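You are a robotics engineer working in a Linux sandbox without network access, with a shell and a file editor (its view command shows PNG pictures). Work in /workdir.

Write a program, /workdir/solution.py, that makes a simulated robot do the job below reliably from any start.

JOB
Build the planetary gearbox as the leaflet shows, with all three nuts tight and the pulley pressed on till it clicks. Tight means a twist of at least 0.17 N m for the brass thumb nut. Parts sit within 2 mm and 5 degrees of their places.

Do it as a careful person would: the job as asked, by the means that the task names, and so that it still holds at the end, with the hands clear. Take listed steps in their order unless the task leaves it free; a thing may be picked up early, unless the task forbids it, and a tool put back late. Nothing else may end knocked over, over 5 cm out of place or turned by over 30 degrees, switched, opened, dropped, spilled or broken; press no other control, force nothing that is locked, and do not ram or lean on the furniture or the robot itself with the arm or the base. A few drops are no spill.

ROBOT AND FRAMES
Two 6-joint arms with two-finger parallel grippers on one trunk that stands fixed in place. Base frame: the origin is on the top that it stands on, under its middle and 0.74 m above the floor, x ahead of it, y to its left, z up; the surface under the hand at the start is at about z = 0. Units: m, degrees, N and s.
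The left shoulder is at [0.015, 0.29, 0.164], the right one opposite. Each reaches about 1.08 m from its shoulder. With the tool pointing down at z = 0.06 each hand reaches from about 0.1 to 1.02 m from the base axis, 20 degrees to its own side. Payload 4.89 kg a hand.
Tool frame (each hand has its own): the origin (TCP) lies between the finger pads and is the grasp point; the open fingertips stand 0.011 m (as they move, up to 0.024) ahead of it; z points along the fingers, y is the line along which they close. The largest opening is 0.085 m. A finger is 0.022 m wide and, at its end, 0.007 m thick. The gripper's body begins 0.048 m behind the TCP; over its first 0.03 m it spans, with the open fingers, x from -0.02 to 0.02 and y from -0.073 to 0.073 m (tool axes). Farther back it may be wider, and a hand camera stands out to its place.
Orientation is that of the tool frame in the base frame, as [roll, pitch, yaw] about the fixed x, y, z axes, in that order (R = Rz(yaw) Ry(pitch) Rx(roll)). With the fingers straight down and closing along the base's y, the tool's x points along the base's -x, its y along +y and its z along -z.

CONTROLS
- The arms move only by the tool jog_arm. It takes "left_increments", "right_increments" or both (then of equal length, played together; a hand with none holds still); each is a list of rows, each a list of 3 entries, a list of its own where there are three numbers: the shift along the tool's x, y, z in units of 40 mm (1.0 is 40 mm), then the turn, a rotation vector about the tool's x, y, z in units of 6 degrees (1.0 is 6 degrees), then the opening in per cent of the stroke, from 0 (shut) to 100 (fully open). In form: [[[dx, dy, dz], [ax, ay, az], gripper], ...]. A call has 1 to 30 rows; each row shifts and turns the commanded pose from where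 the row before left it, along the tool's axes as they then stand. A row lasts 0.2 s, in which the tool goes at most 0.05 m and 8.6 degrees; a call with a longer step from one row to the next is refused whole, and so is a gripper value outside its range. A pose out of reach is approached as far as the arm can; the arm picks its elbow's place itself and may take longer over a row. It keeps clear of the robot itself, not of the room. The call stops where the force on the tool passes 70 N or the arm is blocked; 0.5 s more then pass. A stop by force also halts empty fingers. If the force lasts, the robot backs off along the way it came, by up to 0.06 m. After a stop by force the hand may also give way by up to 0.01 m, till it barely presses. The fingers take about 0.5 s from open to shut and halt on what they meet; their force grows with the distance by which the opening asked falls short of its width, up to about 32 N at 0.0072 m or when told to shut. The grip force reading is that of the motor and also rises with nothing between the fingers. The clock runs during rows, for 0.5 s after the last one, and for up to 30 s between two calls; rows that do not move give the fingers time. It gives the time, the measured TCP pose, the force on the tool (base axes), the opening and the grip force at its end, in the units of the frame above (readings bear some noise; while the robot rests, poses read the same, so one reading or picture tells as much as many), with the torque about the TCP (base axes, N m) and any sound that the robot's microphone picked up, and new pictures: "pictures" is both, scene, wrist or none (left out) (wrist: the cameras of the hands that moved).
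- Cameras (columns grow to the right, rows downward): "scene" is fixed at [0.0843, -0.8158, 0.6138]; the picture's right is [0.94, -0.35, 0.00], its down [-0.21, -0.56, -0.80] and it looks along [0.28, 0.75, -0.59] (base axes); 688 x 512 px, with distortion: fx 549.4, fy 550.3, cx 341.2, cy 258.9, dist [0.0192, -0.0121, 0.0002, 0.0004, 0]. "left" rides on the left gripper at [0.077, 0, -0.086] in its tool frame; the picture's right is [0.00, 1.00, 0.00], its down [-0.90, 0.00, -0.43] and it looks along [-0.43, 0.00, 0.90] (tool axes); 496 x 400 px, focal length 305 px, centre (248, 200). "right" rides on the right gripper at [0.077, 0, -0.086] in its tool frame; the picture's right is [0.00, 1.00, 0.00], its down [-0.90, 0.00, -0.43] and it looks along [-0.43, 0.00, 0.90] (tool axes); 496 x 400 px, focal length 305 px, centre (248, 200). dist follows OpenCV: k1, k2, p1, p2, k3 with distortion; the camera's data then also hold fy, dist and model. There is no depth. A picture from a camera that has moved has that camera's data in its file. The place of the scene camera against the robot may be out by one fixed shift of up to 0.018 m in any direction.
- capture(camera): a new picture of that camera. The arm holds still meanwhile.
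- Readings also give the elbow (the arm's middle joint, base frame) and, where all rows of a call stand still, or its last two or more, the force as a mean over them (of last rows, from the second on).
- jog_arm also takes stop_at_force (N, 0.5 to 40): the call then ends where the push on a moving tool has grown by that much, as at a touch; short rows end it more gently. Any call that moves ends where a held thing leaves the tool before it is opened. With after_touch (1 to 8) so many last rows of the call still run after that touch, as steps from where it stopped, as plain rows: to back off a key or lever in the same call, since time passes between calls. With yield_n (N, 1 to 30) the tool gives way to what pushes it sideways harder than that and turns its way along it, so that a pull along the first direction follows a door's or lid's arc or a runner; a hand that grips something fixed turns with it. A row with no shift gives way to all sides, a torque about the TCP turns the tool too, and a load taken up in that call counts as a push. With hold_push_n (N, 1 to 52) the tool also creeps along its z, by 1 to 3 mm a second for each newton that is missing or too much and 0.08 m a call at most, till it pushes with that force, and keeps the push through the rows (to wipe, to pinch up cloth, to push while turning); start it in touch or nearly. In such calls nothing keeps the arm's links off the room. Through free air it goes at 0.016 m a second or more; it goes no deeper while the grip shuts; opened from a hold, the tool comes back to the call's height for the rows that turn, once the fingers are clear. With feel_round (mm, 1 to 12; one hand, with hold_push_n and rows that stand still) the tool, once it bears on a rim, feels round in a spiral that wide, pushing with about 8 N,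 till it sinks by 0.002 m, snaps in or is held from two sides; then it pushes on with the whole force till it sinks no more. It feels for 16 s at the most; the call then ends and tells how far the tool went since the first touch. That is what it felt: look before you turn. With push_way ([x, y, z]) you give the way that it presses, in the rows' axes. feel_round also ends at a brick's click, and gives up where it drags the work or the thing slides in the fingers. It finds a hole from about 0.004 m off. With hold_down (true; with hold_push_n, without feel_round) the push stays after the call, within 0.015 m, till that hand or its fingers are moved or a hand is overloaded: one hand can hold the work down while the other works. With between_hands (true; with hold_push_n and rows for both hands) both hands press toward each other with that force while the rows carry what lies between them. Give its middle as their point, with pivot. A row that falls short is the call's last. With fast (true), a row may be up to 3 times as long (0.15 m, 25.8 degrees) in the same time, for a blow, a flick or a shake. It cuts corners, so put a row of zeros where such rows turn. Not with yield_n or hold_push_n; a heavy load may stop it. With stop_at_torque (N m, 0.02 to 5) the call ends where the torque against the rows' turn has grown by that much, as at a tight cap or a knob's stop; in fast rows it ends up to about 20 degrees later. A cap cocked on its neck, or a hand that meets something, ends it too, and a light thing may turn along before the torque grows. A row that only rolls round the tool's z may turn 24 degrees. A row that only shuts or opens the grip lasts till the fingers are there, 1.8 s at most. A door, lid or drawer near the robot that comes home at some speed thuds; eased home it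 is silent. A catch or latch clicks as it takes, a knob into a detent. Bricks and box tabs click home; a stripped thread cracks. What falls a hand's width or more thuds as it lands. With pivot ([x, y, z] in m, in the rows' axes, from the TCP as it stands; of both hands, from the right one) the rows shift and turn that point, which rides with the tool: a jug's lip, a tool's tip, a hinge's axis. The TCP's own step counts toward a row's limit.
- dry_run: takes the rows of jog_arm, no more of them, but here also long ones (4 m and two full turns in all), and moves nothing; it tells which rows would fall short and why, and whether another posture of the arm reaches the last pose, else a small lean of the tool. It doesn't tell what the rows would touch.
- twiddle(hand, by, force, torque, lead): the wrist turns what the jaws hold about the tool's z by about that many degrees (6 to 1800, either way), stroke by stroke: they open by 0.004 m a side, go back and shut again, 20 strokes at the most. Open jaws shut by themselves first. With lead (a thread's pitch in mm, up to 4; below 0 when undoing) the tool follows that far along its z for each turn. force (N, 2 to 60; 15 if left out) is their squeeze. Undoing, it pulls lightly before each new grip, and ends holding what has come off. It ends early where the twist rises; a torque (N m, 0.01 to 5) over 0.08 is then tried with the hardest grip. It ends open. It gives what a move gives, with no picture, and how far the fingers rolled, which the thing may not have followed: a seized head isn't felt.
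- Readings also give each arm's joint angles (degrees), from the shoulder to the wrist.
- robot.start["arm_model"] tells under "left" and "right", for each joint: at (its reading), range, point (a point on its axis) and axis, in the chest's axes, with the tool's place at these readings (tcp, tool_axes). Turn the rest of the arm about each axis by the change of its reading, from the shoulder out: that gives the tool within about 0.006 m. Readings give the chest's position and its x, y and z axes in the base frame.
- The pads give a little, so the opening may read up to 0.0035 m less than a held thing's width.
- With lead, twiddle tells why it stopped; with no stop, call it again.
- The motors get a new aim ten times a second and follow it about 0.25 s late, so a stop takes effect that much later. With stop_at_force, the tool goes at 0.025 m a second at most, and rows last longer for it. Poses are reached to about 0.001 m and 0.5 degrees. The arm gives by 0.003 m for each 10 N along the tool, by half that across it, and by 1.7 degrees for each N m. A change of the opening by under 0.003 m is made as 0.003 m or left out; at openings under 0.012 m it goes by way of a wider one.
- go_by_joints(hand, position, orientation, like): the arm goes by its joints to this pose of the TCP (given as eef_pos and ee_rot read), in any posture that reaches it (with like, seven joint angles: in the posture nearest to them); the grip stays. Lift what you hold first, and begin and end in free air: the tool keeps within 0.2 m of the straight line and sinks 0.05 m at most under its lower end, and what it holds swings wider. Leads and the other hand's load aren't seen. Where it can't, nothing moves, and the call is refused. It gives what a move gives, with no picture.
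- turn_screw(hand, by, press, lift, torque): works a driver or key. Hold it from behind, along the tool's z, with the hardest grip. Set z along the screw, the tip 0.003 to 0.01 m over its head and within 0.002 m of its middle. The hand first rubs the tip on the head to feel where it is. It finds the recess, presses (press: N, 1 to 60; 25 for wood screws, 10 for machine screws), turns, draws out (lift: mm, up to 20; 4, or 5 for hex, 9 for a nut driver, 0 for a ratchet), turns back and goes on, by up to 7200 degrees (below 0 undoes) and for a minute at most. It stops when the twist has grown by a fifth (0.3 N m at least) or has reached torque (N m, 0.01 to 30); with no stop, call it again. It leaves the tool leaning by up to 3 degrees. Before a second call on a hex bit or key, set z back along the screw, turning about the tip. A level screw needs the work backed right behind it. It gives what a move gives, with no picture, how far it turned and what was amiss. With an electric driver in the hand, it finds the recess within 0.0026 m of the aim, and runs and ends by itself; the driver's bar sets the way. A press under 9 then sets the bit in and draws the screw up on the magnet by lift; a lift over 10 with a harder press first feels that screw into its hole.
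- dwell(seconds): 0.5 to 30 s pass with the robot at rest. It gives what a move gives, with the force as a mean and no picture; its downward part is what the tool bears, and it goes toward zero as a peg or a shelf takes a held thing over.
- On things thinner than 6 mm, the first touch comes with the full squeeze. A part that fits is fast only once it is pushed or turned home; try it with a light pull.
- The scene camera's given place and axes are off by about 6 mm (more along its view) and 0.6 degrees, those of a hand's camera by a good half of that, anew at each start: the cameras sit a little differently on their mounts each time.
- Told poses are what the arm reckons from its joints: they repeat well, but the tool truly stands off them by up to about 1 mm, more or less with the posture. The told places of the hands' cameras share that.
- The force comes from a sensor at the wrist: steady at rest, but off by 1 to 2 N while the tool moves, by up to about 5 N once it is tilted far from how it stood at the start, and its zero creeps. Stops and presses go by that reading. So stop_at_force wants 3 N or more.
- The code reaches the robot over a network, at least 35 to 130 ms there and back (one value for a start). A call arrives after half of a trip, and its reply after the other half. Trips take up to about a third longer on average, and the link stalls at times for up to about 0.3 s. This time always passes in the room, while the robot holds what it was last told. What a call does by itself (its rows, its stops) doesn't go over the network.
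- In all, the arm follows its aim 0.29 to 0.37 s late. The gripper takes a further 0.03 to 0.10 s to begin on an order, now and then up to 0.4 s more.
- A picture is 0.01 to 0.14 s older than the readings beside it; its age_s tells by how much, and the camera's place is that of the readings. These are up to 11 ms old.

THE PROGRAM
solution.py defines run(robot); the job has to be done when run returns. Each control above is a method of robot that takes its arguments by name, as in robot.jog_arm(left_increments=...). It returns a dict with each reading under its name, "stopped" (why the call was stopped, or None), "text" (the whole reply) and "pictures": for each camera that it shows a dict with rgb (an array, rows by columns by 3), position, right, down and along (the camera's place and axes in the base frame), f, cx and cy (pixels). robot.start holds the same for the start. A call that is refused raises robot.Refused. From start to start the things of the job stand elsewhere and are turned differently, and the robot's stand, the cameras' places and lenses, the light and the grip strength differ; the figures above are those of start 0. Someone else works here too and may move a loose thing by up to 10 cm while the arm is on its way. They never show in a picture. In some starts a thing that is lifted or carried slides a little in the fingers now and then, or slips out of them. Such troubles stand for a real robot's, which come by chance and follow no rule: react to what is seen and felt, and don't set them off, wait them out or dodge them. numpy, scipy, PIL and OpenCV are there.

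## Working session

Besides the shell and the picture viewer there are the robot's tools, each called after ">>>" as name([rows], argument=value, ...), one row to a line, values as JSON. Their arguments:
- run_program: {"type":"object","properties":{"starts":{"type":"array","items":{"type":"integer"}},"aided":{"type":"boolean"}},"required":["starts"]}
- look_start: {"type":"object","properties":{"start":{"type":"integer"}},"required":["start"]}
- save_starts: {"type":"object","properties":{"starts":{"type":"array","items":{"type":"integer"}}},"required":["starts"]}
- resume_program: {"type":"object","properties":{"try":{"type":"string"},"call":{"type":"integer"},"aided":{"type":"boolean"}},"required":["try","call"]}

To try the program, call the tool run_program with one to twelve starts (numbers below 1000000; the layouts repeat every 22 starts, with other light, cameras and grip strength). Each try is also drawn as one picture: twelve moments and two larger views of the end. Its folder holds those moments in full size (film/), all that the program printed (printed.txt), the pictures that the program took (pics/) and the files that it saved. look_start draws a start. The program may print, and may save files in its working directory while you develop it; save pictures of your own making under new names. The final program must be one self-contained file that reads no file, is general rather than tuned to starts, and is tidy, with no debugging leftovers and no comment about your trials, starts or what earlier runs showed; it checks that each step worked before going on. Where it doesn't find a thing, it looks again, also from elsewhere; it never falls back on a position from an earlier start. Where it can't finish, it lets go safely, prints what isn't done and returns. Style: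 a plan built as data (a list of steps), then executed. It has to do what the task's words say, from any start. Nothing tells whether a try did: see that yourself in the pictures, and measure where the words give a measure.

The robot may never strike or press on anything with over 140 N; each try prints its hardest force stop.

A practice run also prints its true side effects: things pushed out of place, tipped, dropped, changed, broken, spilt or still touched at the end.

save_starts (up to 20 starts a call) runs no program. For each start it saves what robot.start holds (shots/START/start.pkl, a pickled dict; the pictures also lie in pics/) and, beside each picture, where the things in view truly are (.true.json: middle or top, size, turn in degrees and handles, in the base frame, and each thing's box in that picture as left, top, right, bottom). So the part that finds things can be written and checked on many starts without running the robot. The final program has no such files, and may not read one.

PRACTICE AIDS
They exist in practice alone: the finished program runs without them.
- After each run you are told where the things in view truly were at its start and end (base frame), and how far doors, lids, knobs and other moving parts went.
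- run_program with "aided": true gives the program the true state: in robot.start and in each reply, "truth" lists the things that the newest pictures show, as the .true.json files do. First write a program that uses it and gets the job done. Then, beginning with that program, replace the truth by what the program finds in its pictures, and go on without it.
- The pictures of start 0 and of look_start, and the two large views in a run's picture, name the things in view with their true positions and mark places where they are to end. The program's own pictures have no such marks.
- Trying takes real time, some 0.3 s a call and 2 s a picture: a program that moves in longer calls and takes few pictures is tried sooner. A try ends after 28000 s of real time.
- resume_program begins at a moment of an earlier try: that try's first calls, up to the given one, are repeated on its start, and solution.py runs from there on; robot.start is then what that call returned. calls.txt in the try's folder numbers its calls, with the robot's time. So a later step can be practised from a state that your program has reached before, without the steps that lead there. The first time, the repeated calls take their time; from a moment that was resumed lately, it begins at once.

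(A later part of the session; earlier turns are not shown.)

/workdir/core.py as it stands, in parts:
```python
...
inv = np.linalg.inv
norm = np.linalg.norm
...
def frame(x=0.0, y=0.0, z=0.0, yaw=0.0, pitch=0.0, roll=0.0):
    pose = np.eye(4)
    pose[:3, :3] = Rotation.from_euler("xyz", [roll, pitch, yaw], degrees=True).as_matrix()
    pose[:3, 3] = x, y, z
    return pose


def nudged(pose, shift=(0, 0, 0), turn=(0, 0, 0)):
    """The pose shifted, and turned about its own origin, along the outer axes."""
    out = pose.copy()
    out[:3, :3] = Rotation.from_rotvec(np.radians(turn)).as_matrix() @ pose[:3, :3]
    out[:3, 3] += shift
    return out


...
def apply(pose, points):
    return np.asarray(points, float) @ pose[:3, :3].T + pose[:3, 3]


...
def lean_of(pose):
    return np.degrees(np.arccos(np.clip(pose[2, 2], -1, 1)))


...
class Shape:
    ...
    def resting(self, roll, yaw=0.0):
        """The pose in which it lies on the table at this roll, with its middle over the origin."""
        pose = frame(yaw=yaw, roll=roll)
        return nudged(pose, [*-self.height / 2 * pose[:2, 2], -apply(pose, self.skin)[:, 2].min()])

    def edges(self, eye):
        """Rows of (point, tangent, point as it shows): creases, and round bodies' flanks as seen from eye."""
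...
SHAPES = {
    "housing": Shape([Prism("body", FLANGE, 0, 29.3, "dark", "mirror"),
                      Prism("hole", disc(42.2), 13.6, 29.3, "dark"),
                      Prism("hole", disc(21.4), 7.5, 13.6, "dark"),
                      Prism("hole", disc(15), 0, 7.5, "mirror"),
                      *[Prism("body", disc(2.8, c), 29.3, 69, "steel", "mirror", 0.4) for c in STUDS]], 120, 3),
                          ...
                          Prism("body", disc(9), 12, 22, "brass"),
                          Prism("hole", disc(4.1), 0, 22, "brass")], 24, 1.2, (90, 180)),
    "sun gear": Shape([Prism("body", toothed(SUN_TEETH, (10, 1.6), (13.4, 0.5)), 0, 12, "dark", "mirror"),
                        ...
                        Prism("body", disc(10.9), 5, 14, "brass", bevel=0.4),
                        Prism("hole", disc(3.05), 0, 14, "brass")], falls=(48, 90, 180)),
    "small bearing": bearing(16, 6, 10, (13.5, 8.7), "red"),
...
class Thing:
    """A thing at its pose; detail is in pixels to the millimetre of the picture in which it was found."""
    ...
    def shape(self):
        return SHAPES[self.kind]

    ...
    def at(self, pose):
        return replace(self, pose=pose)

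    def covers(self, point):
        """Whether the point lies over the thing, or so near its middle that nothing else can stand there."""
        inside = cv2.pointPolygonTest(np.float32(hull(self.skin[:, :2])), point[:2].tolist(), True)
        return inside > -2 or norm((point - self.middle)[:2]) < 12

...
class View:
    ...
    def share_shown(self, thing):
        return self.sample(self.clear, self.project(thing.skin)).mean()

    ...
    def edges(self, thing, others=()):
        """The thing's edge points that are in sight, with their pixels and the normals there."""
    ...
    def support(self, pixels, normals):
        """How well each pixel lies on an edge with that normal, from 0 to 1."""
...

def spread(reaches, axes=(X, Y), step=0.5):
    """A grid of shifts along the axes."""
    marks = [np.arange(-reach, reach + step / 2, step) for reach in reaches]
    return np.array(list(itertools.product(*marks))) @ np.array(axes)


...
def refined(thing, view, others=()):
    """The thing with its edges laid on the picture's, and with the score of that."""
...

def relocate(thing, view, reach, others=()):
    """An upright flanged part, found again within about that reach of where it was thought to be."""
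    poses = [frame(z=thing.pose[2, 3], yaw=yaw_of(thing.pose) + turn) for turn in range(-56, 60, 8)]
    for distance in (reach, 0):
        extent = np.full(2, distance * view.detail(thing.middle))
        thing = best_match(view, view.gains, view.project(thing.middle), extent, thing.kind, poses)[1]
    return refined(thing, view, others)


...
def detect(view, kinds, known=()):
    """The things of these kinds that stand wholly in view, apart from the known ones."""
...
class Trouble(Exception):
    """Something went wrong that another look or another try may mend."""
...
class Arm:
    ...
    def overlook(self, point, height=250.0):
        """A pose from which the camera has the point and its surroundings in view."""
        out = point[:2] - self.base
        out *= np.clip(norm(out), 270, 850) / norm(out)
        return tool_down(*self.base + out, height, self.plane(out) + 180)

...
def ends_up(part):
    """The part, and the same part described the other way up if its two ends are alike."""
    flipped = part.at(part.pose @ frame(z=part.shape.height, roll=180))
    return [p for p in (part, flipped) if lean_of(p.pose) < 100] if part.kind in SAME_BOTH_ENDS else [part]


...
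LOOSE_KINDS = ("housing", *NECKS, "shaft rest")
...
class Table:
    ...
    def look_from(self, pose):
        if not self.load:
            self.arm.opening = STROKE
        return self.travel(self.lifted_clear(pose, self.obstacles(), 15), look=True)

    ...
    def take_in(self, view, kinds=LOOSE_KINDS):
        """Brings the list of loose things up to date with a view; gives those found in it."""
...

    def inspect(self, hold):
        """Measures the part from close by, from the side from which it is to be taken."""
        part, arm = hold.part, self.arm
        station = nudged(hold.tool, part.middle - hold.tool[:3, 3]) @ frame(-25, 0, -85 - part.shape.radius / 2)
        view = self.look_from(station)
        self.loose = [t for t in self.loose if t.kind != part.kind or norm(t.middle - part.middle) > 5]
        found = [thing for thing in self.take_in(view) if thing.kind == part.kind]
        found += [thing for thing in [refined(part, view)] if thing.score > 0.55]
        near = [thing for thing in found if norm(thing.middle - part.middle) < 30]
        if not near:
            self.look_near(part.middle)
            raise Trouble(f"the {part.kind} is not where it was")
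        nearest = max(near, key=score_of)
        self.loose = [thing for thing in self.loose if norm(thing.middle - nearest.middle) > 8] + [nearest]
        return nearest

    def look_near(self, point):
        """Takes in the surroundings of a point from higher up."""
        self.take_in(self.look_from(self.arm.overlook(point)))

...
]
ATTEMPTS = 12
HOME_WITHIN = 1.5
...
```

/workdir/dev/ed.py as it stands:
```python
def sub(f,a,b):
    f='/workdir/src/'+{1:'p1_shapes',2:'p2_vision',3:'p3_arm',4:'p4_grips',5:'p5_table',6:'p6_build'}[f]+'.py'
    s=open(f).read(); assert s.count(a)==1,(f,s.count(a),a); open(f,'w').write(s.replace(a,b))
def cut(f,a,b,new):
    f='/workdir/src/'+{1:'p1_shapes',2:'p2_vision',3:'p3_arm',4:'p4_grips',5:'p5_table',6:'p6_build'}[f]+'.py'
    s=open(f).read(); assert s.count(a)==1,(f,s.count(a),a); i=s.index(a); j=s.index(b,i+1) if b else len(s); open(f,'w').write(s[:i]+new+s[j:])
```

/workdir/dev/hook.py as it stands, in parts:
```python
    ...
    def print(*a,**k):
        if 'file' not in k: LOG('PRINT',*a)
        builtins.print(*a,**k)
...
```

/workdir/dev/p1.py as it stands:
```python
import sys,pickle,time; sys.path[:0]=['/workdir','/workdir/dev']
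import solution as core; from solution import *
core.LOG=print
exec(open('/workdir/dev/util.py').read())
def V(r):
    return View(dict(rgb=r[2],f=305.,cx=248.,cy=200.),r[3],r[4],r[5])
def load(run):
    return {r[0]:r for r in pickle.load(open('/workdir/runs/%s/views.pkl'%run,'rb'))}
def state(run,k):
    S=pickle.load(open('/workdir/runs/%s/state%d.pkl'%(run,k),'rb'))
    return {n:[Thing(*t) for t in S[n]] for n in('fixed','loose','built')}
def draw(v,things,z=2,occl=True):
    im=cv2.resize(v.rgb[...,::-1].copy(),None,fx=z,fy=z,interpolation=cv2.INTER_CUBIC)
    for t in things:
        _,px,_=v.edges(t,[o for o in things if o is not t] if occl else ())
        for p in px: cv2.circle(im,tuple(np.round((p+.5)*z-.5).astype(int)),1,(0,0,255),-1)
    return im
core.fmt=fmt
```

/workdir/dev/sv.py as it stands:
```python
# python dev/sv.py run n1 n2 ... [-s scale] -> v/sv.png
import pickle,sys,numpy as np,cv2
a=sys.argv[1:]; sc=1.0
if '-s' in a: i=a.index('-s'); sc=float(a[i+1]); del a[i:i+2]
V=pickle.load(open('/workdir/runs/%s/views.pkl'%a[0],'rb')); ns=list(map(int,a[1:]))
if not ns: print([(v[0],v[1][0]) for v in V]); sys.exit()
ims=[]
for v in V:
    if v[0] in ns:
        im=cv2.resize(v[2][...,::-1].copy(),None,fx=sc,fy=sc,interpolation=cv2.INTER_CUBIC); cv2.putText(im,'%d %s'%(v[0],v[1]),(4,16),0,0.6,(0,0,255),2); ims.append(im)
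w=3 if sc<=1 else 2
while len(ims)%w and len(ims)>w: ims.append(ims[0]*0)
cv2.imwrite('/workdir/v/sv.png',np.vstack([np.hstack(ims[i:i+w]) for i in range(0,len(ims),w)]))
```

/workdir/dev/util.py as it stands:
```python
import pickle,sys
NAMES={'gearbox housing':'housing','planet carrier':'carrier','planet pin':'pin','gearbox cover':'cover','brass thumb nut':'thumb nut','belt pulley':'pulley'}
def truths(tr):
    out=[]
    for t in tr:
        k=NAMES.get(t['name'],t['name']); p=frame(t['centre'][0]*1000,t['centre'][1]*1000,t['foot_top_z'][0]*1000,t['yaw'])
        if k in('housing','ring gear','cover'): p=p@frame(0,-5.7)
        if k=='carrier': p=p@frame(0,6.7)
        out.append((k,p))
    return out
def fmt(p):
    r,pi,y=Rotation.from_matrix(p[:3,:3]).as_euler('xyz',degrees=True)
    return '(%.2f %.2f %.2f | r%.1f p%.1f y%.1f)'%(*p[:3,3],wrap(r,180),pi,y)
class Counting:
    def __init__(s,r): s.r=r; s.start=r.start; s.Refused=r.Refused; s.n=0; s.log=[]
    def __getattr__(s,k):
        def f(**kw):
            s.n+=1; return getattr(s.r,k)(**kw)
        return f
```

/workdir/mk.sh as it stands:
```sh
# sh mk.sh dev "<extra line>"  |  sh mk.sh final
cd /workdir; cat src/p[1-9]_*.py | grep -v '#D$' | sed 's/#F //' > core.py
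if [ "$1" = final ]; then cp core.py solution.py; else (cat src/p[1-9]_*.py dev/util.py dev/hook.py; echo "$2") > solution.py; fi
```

```bash
cd /workdir; awk '/===== 16/,0' runs/030_start692/log.txt | grep -v "gearbox by" | cut -c1-330 | head -16; grep -n "thumb nut" runs/030_start692/log.txt | grep -E "SLIP|lies|DROP" | cut -c1-200; cat > /tmp/a.py <<'E'
import sys; sys.path.insert(0,'dev')
from p1 import *
D=load('030_start692')
for n in D:
    if 300<n<450:
        r=D[n]; print(n,[(q['centre'],q['tilt']) for q in r[6] or [] if 'nut' in q['name'] and q['centre'][2]<.06])
E
python3 /tmp/a.py | tail -32
```

```text
[426 1642s 376r] ===== 16 thumb nut
[428 1645s 377r] found [('small bearing', '(362.49 -95.78 0.00 | r0.0 p0.0 y2.5)', np.float64(0.73)), ('thumb nut', '(395.80 10.43 0.00 | r0.0 p0.0 y0.2)', np.float64(0.62))]
[429 1645s 377r] hold right (395.69 10.42 29.92 | r0.0 p0.0 y150.5) 22 14 direct part (395.69 10.42 0.00 | r0.0 p0.0 y0.5)
[432 1651s 377r] grip 21.5 35.8 err (0.73 -0.32 -0.28 | r0.0 p0.3 y-0.0) None
[433 1655s 378r] held (-0.89 -0.00 30.20 | r-0.1 p0.3 y150.0) best (0.67 -0.10 30.20 | r-0.1 p0.3 y150.0) other (-5.98 0.25 31.36 | r-8.3 p14.8 y149.0) [0.47 0.59] 0.12
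[438 1664s 379r] set down thumb nut (410.00 -20.00 0.00 | r0.0 p0.0 y0.0)
[442 1685s 380r] stray votes 0.24 [396. -11.  51.]
[442 1685s 398r] stray (407.74 -19.43 12.12 | r1.0 p-1.5 y-52.1) [407.9 -19.5   5.1] 178 0.55
[442 1685s 398r]   truly None
[444 1707s 398r] found [('small bearing', '(362.41 -95.84 0.00 | r0.0 p0.0 y1.1)', np.float64(0.77)), ('thumb nut', '(406.54 -18.75 -0.00 | r0.0 p0.0 y0.1)', np.float64(0.64))]
[445 1707s 399r] hold right (406.54 -18.75 29.92 | r0.0 p0.0 y165.1) 22 14 direct part (406.54 -18.75 -0.00 | r0.0 p0.0 y0.1)
[448 1713s 399r] grip 22.1 35.7 err (-0.38 -0.05 0.22 | r-0.4 p-0.2 y-0.3) None
[449 1716s 399r] held (0.49 0.00 29.70 | r-0.3 p-0.3 y165.3) best (2.01 -0.24 29.70 | r-0.3 p-0.3 y165.3) other (-3.61 0.01 36.83 | r-2.3 p9.1 y165.2) [0.45 0.57] 0.12
[454 1726s 400r] set down thumb nut (430.00 -20.00 0.00 | r0.0 p0.0 y0.0)
[458 1746s 401r] stray votes 0.01 [333.  -8.  87.]
[458 1746s 401r]   truly None
337:[376 1340s 333r] SLIP thumb nut (333.45 -8.78 155.10 | r-0.2 p-0.1 y19.9) gearbox [  0. -54. 128.] []
354:[401 1413s 355r] SLIP thumb nut (395.50 9.76 104.00 | r0.1 p0.3 y9.9) gearbox [ 62. -36.  76.] []
490:[590 2248s 576r] SLIP thumb nut (399.54 67.54 104.30 | r-0.1 p0.2 y-1.3) gearbox [67. 22. 77.] ['stopped in row 10 (right hand): the held thing left the tool; the commanded pose is now the measure
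346 [([0.441, 0.11, 0.007], 0), ([0.429, -0.162, 0.007], 0), ([0.486, -0.251, 0.007], 0)]
348 [([0.441, 0.11, 0.007], 0), ([0.429, -0.162, 0.007], 0), ([0.486, -0.251, 0.007], 0)]
353 [([0.441, 0.11, 0.007], 0), ([0.429, -0.162, 0.007], 0)]
365 [([0.441, 0.11, 0.007], 0), ([0.429, -0.162, 0.007], 0)]
366 [([0.441, 0.11, 0.007], 0), ([0.429, -0.162, 0.007], 0)]
368 [([0.441, 0.11, 0.007], 0), ([0.429, -0.162, 0.007], 0)]
373 [([0.441, 0.11, 0.007], 0)]
379 [([0.441, 0.11, 0.007], 0), ([0.363, -0.021, 0.007], 180)]
380 [([0.441, 0.11, 0.007], 0), ([0.363, -0.021, 0.007], 180)]
381 [([0.441, 0.11, 0.007], 0), ([0.363, -0.021, 0.007], 180)]
382 [([0.441, 0.11, 0.007], 0), ([0.363, -0.021, 0.007], 180)]
383 [([0.441, 0.11, 0.007], 0), ([0.363, -0.021, 0.007], 180)]
385 [([0.441, 0.11, 0.007], 0), ([0.363, -0.021, 0.007], 180)]
396 [([0.441, 0.11, 0.007], 0), ([0.41, -0.02, 0.007], 180)]
401 [([0.441, 0.11, 0.007], 0)]
404 [([0.441, 0.11, 0.007], 0), ([0.396, 0.01, 0.007], 180)]
405 [([0.441, 0.11, 0.007], 0), ([0.396, 0.01, 0.007], 180)]
406 [([0.441, 0.11, 0.007], 0), ([0.396, 0.01, 0.007], 180)]
407 [([0.441, 0.11, 0.007], 0), ([0.396, 0.01, 0.007], 180)]
408 [([0.441, 0.11, 0.007], 0), ([0.396, 0.01, 0.007], 180)]
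410 [([0.441, 0.11, 0.007], 0), ([0.396, 0.01, 0.007], 180)]
415 [([0.396, 0.01, 0.007], 180)]
425 [([0.396, 0.01, 0.007], 180)]
426 [([0.396, 0.01, 0.007], 180)]
428 [([0.396, 0.01, 0.007], 180)]
433 []
439 [([0.407, -0.019, 0.007], 180)]
440 [([0.407, -0.019, 0.007], 180)]
441 [([0.407, -0.019, 0.007], 180)]
442 [([0.407, -0.019, 0.007], 180)]
444 [([0.407, -0.019, 0.007], 180)]
449 []
```

```bash
cd /workdir; cat > /tmp/a.py <<'E'
import sys,glob,os; sys.path.insert(0,'dev')
from p1 import *
rows=[]
for run in sorted(glob.glob('runs/03*')+glob.glob('runs/028*')+glob.glob('runs/027*')):
    if not os.path.exists(run+'/views.pkl'): continue
    D=load(os.path.basename(run))
    for n,r in D.items():
        for q in r[6] or []:
            if 'nut' in q['name'] and q['centre'][2]<.012:
                c=np.array(q['centre'])*1000; cam=r[3]@r[4]; p=apply(inv(cam),c); px=p[:2]/p[2]*305+[248,200]
                ang=np.degrees(np.arctan2(norm((cam[:3,3]-c)[:2]),cam[2,3]-c[2]))
                if 30<px[0]<466 and 30<px[1]<370 and p[2]<260: rows.append((os.path.basename(run),n,r,c,q['tilt'],ang,p[2],px))
pickle.dump(rows,open('/tmp/nuts.pkl','wb'))
print(len(rows),[(t,sum(abs(x[4]-t)<10 for x in rows)) for t in (0,48,90,180)])
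ims=[]
for want in (0,180):
    sel=[x for x in rows if abs(x[4]-want)<10]; sel.sort(key=lambda x:x[5]); sel=[sel[int(k)] for k in np.linspace(0,len(sel)-1,14)]
    for run,n,r,c,t,ang,d,px in sel:
        px=px.astype(int); im=cv2.resize(r[2][px[1]-27:px[1]+27,px[0]-27:px[0]+27,::-1].copy(),None,fx=4,fy=4,interpolation=cv2.INTER_CUBIC)
        cv2.putText(im,'t%d a%d d%d'%(t,ang,d),(2,14),0,.5,(0,0,255),1); ims.append(im)
cv2.imwrite('v/a.png',np.vstack([np.hstack(ims[i:i+7]) for i in range(0,28,7)]))
E
python3 /tmp/a.py
```

```text
809 [(0, 752), (48, 4), (90, 4), (180, 49)]
```

View /workdir/v/a.png

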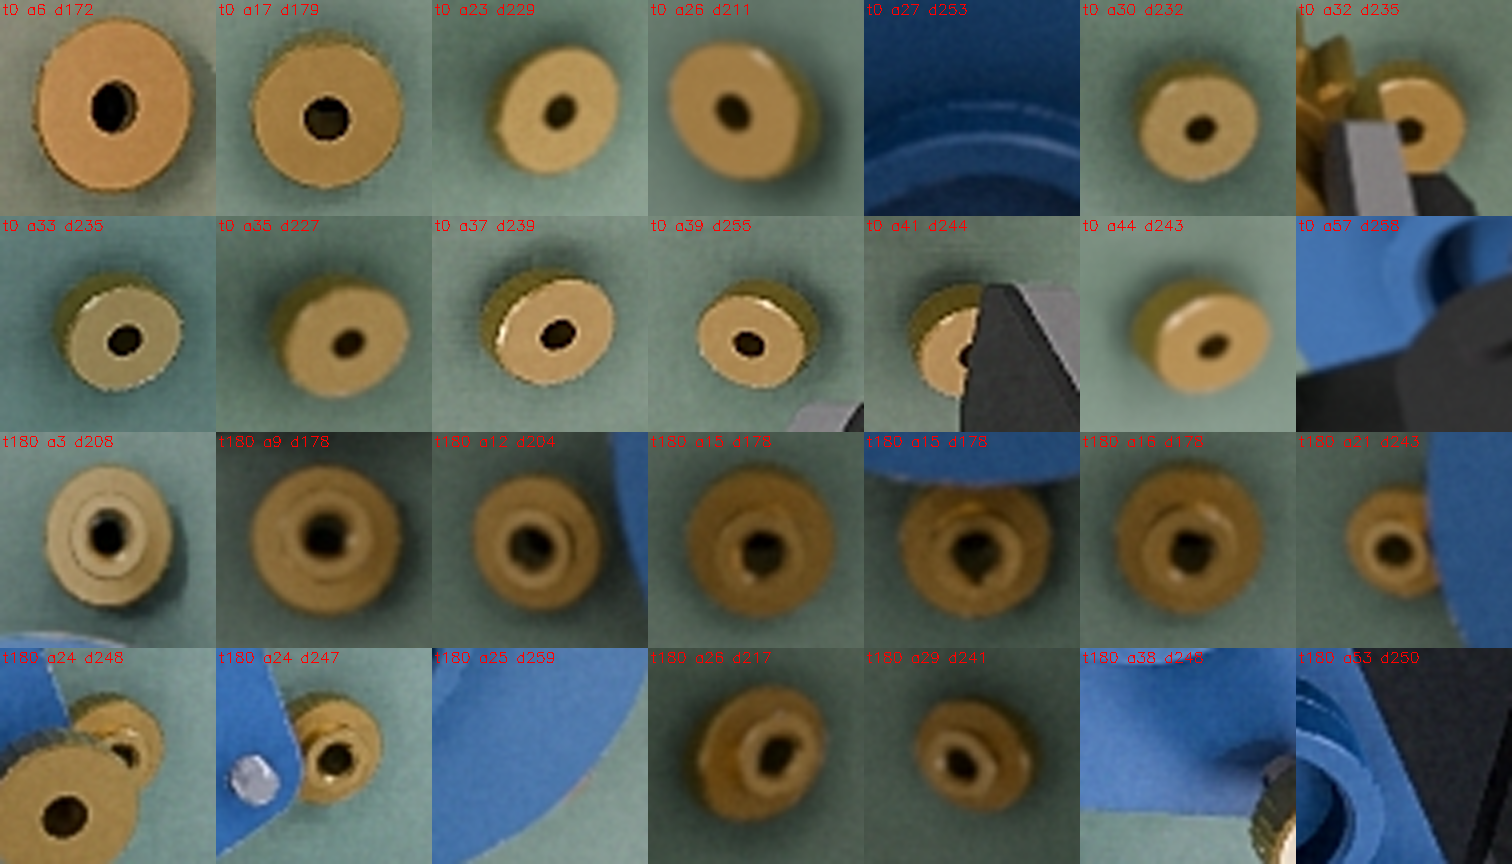

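```bash
cd /workdir; cat > /tmp/a.py <<'E'
import sys,glob,os; sys.path.insert(0,'dev')
from p1 import *
rows=pickle.load(open('/tmp/nuts.pkl','rb'))
sh=SHAPES['thumb nut']
def ev(t,v,tau):
    _,p,n=v.edges(t); return (v.support(p,n)-tau).sum() if len(p)>=12 else 0
out=[]
for run,n,r,c,t,ang,d,px in rows:
    if not(t<10 or t>170) or d>215 or ang>25: continue
    v=V(r); H=[]
    for roll in (0,180):
        th=Thing('thumb nut',nudged(sh.resting(roll),c*[1,1,0]))
        if v.share_shown(th)<.95: break
        H.append(refined(th,v))
    if len(H)<2 or max(h.score for h in H)<.4: continue
    out.append([t,ang,d,H[0].score,H[1].score]+[ev(H[1],v,tau)-ev(H[0],v,tau) for tau in (.1,.2,.3)])
o=np.array(out); np.set_printoptions(suppress=True,precision=2,linewidth=150)
print(o[o[:,0]>90]); u=o[o[:,0]<90]; print(len(u)); print(np.percentile(u,[0,5,50,95,99,100],axis=0))
E
python3 /tmp/a.py
```

```text
[[180.     9.53 178.62   0.77   0.66   9.7    6.3    2.9 ]
 [180.    16.01 178.94   0.64   0.56   8.84   5.24   1.64]
 [180.    10.04 211.82   0.74   0.71  19.52  16.02  12.52]
 [180.    12.21 204.44   0.71   0.68  17.67  14.07  10.47]
 [180.     9.86 212.35   0.75   0.7   16.13  12.63   9.13]
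 [180.    15.92 178.49   0.62   0.56  12.4    8.5    4.6 ]
 [180.    15.   177.61   0.64   0.63  20.19  16.29  12.39]
 [180.    15.57 178.93   0.63   0.61  17.59  13.89  10.19]
 [180.    14.73 178.51   0.66   0.59  11.78   8.18   4.58]
 [180.    15.33 178.65   0.66   0.61  14.94  11.24   7.54]
 [180.    16.37 179.48   0.64   0.63  19.15  15.45  11.75]
 [180.    16.66 178.96   0.64   0.62  17.13  13.33   9.53]
 [180.    13.91 213.79   0.7    0.69  22.35  18.45  14.55]
 [180.     3.49 208.53   0.81   0.67   7.81   4.61   1.41]
 [180.     3.24 208.97   0.82   0.72  12.9    9.7    6.5 ]
 [180.    11.68 207.4    0.68   0.66  17.86  14.36  10.86]
 [180.     3.25 209.13   0.82   0.7    9.91   6.71   3.51]
 [180.    17.36 187.55   0.7    0.67  20.36  16.36  12.36]]
127
[[  0.     6.01 151.32   0.6    0.33 -16.15 -20.05 -23.95]
 [  0.     9.34 175.5    0.68   0.44 -14.26 -18.32 -22.29]
 [  0.    19.31 189.55   0.76   0.5   -9.3  -13.27 -17.37]
 [  0.    24.7  210.96   0.83   0.59  -1.27  -4.61  -8.15]
 [  0.    24.82 211.88   0.85   0.64   1.63  -1.87  -5.37]
 [  0.    24.9  213.57   0.88   0.65   2.64  -0.86  -4.36]]
```

```bash
cd /workdir; python3 dev/sv.py 030_start685 261 265 267 268 -s 1.3; cat > /tmp/a.py <<'E'
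import sys,glob,os; sys.path.insert(0,'dev')
from p1 import *
D=load('030_start685')
for n in (261,265,267,268):
    r=D[n]; print(n,fmt(r[3]),[(q['centre'],q['foot_top_z'],q['tilt'],q['yaw']) for q in r[6] or [] if 'planet' in q['name'] and q['centre'][2]<.03])
# all attitudes ever seen at rest on the table
from collections import defaultdict
A=defaultdict(set)
for run in sorted(glob.glob('runs/0[23]*')):
    if not os.path.exists(run+'/views.pkl'): continue
    for n,r in load(os.path.basename(run)).items():
        for q in r[6] or []:
            if q['foot_top_z'][0]<.002 and q['tilt']>3: A[q['name']].add((q['tilt'],os.path.basename(run)[-3:]))
for k in A: print(k,sorted(A[k]))
E
python3 /tmp/a.py
```

```text
261 (314.70 -8.40 250.60 | r-0.4 p0.1 y135.9) [([0.325, -0.038, 0.022], [0.001, 0.043], 0, 67.0), ([0.387, 0.033, 0.014], [-0.01, 0.038], 125, -55.0)]
265 (293.60 -32.40 141.10 | r0.1 p0.2 y-6.2) [([0.325, -0.038, 0.022], [0.001, 0.043], 0, 67.0), ([0.387, 0.033, 0.014], [-0.01, 0.038], 125, -55.0)]
267 (431.20 22.00 99.70 | r0.1 p-14.9 y164.8) [([0.325, -0.038, 0.022], [0.001, 0.043], 0, 67.0), ([0.387, 0.033, 0.014], [-0.01, 0.038], 125, -55.0)]
268 (383.90 34.20 250.30 | r-0.1 p0.1 y144.7) [([0.325, -0.038, 0.022], [0.001, 0.043], 0, 67.0), ([0.387, 0.033, 0.014], [-0.01, 0.038], 125, -55.0)]
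planet pin [(90, 'rt7')]
planet carrier [(43, '441'), (57, '201'), (57, '685'), (57, '692'), (145, '699')]
sun gear [(29, '338'), (101, '455')]
planet gear [(90, '441'), (90, '456'), (90, '689'), (125, '685'), (180, '441'), (180, '456')]
ring gear [(26, '458'), (28, '458'), (29, '455'), (32, '442')]
gearbox cover [(52, '691'), (59, '446'), (60, '457'), (61, '456'), (68, '442'), (180, '689')]
brass thumb nut [(43, '442'), (43, '698'), (90, '442'), (90, '690'), (180, '442'), (180, '692'), (180, '698')]
small bearing [(180, '456'), (180, '690')]
large bearing [(90, '685')]
belt pulley [(180, '698')]
```

View /workdir/v/sv.png

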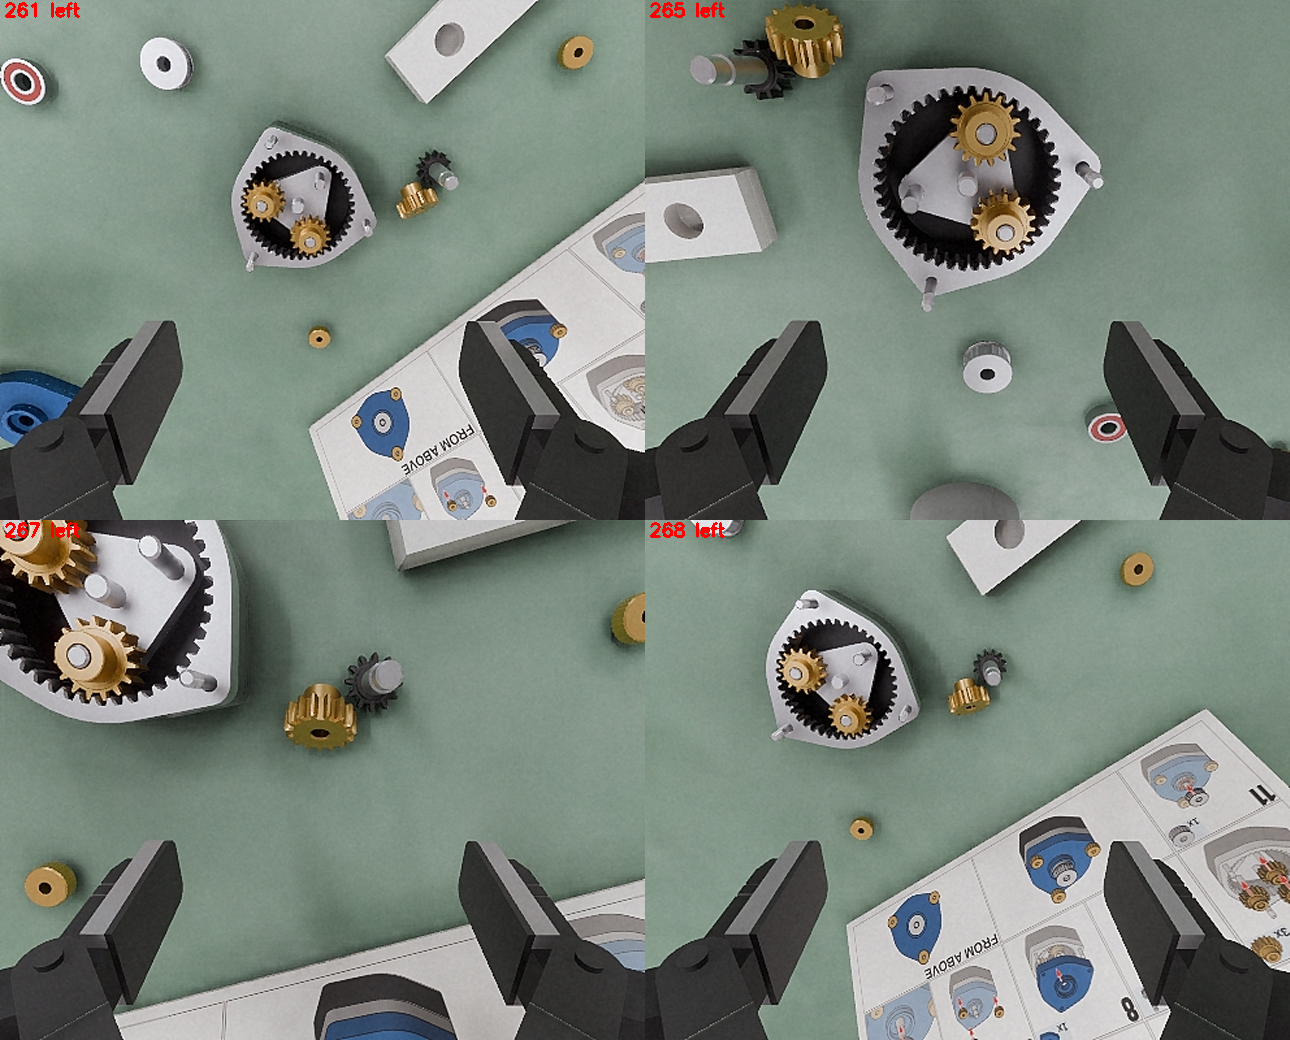

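```bash
cd /workdir; cat > /tmp/e.py <<'E'
from ed import *
sub(1,'24, 1.2, (90, 180))','24, 1.2, (90, 125, 180))')
sub(1,'falls=(48, 90, 180)','falls=(44, 90, 180)')
sub(1,'''    def covers(self, point):''','''    def turned_over(self):
        return self.at(self.pose @ frame(z=self.shape.height, roll=180))

    def covers(self, point):''')
sub(4,'''    flipped = part.at(part.pose @ frame(z=part.shape.height, roll=180))
    return [p for p in (part, flipped) if''','''    return [p for p in (part, part.turned_over()) if''')
sub(2,'''def relocate(thing''','''def way_up(thing, view):
    """The thing as it is or on its other end, whichever explains more of the picture's edges."""
    if 180 not in thing.shape.falls or 5 < lean_of(thing.pose) < 175:
        return thing
    return max(thing, refined(thing.turned_over(), view), key=lambda t: sum(view.support(*view.edges(t)[1:]) - 0.22))


def relocate(thing''')
cut(5,'    def inspect(self, hold):','    def look_near(','''    def inspect(self, hold):
        """Measures the part from close by: from the side from which it is to be taken, else from above."""
        part = hold.part
        for tool in (hold.tool, self.arm.overlook(part.middle)):
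            view = self.look_from(nudged(tool, part.middle - tool[:3, 3]) @ frame(-25, 0, -85 - part.shape.radius / 2))
            self.loose = [t for t in self.loose if t.kind != part.kind or norm(t.middle - part.middle) > 5]
            found = [thing for thing in self.take_in(view) if thing.kind == part.kind]
            found += [thing for thing in [refined(part, view)] if thing.score > 0.55]
            near = [thing for thing in found if norm(thing.middle - part.middle) < 30]
            if near:
                nearest = way_up(max(near, key=score_of), view)
                self.loose = [thing for thing in self.loose if norm(thing.middle - nearest.middle) > 8] + [nearest]
                return nearest
        self.look_near(part.middle)
        raise Trouble(f"the {part.kind} is not where it was")

''')
sub(6,'ATTEMPTS = 12','ATTEMPTS = 16')
E
cat dev/ed.py; PYTHONPATH=dev python3 /tmp/e.py; sh mk.sh dev ""; cat > dev/wayup.py <<'E'
import sys,glob,os; sys.path.insert(0,'/workdir/dev')
from p1 import *
from collections import Counter
core.LOG=lambda *a:0
C=Counter()
for run in sorted(glob.glob('/workdir/runs/03*')+glob.glob('/workdir/runs/02[0-8]*')):
    if not os.path.exists(run+'/views.pkl'): continue
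    for n,r in load(os.path.basename(run)).items():
        for q in r[6] or []:
            kind=NAMES.get(q['name'],q['name'])
            if kind in('thumb nut','planet gear') and q['foot_top_z'][0]<.002 and q['centre'][2]<.02:
                c=np.array(q['centre'])*1000; loc=apply(inv(r[3]),c)
                if norm(loc-[25,0,92])>12: continue
                v=V(r); f=[t for t in detect(v,LOOSE_KINDS,[]) if t.kind==kind and norm(t.middle-c)<12]
                if not f: print(os.path.basename(run),n,kind,q['tilt'],'not found'); continue
                t=way_up(f[0],v); ok=abs(lean_of(t.pose)-q['tilt'])<6; C[kind,q['tilt'],ok]+=1
                if not ok or q['tilt']: print(os.path.basename(run),n,kind,q['tilt'],round(lean_of(f[0].pose)),round(lean_of(t.pose)),round(t.score,2),(t.middle-c).round(1))
print(C)
E
python3 dev/wayup.py
```

```text
def sub(f,a,b):
    f='/workdir/src/'+{1:'p1_shapes',2:'p2_vision',3:'p3_arm',4:'p4_grips',5:'p5_table',6:'p6_build'}[f]+'.py'
    s=open(f).read(); assert s.count(a)==1,(f,s.count(a),a); open(f,'w').write(s.replace(a,b))
def cut(f,a,b,new):
    f='/workdir/src/'+{1:'p1_shapes',2:'p2_vision',3:'p3_arm',4:'p4_grips',5:'p5_table',6:'p6_build'}[f]+'.py'
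    s=open(f).read(); assert s.count(a)==1,(f,s.count(a),a); i=s.index(a); j=s.index(b,i+1) if b else len(s); open(f,'w').write(s[:i]+new+s[j:])Traceback (most recent call last):
  File "/workdir/dev/wayup.py", line 16, in <module>
    t=way_up(f[0],v); ok=abs(lean_of(t.pose)-q['tilt'])<6; C[kind,q['tilt'],ok]+=1
  File "/workdir/solution.py", line 583, in way_up
    return max(thing, refined(thing.turned_over(), view), key=lambda t: sum(view.support(*view.edges(t)[1:]) - 0.22))
ValueError: operands could not be broadcast together with shapes (194,) (259,) 
```

```bash
cd /workdir; cat > /tmp/e.py <<'E'
from ed import *
sub(2,'key=lambda t: sum(view.support(*view.edges(t)[1:]) - 0.22))','key=partial(edge_total, view=view))')
sub(2,'''def spread(reaches''','''def edge_total(thing, view):
    """The support of all the edge points in sight, less what each may have by chance."""
    _, pixels, normals = view.edges(thing)
    return (view.support(pixels, normals) - 0.22).sum() if len(pixels) >= 12 else 0.0


def spread(reaches''')
E
PYTHONPATH=dev python3 /tmp/e.py; sh mk.sh dev ""; python3 dev/wayup.py
```

```text
028_start441 198 planet gear 180 not found
028_start441 225 planet gear 90 90 90 0.6 [-0.9  0.3 -0.8]
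028_start442 439 thumb nut 180 180 180 0.67 [-0.5 -1.   0. ]
028_start442 455 thumb nut 90 90 90 0.68 [-0.6 -1.  -0.1]
028_start442 477 thumb nut 43 44 44 0.52 [ 2.1 -2.3  0.5]
028_start456 237 planet gear 180 180 180 0.67 [-0.5 -0.4  0. ]
028_start456 252 planet gear 90 90 90 0.52 [-0.3  0.2 -0.8]
030_start685 267 planet gear 125 125 125 0.45 [-0.6  0.7 -0.1]
030_start685 274 planet gear 125 125 125 0.33 [-0.5  1.4 -0.1]
030_start685 292 planet gear 125 125 125 0.53 [-0.1  0.  -0.1]
030_start685 300 planet gear 125 125 125 0.42 [-0.5  0.6 -0.1]
030_start685 316 planet gear 125 125 125 0.44 [ 0.2 -0.1 -0.1]
030_start685 324 planet gear 125 125 125 0.32 [-0.4  1.5 -0.1]
030_start685 331 planet gear 125 125 125 0.41 [-0.5  0.8 -0.1]
030_start685 358 planet gear 125 125 125 0.42 [-0.9  0.7 -0.1]
030_start685 376 planet gear 125 125 125 0.46 [-0.2  0.2 -0.1]
030_start685 384 planet gear 125 125 125 0.44 [-1.   0.8 -0.1]
030_start685 391 planet gear 125 125 125 0.39 [-0.7  0.2 -0.1]
030_start689 237 planet gear 90 90 90 0.59 [-0.8 -0.1 -0.8]
030_start690 313 thumb nut 90 0 0 0.46 [-0.7 -0.1 -4. ]
030_start690 326 thumb nut 90 90 90 0.68 [-0.1  0.2 -0.1]
030_start691 159 planet gear 0 not found
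030_start692 385 thumb nut 180 0 180 0.66 [-0.4 -0.1  0. ]
030_start692 396 thumb nut 180 0 180 0.56 [-0.7  0.5  0. ]
030_start692 428 thumb nut 180 not found
030_start692 444 thumb nut 180 0 180 0.63 [-0.3  0.1  0. ]
030_start692 476 thumb nut 180 0 180 0.62 [ 0.1 -0.1  0. ]
030_start692 492 thumb nut 180 0 180 0.59 [0.  0.6 0. ]
030_start692 508 thumb nut 180 0 180 0.61 [-0.4  0.3  0. ]
030_start692 524 thumb nut 180 0 180 0.63 [-0.9 -0.1  0. ]
030_start692 569 thumb nut 180 0 180 0.62 [ 0.1 -0.4  0. ]
030_start698 349 thumb nut 180 not found
030_start698 360 thumb nut 180 0 180 0.67 [ 0.1 -0.5  0. ]
030_start698 377 thumb nut 43 44 44 0.46 [1.8 1.2 0.5]
Counter({('planet gear', 0, np.True_): 111, ('thumb nut', 0, np.True_): 94, ('planet gear', 125, np.True_): 11, ('thumb nut', 180, np.True_): 10, ('planet gear', 90, np.True_): 3, ('thumb nut', 90, np.True_): 2, ('thumb nut', 43, np.True_): 2, ('planet gear', 180, np.True_): 1, ('thumb nut', 90, np.False_): 1})
```

```bash
cd /workdir
sh mk.sh dev ""; python3 -c "import solution"
```

```text
(no output)
```

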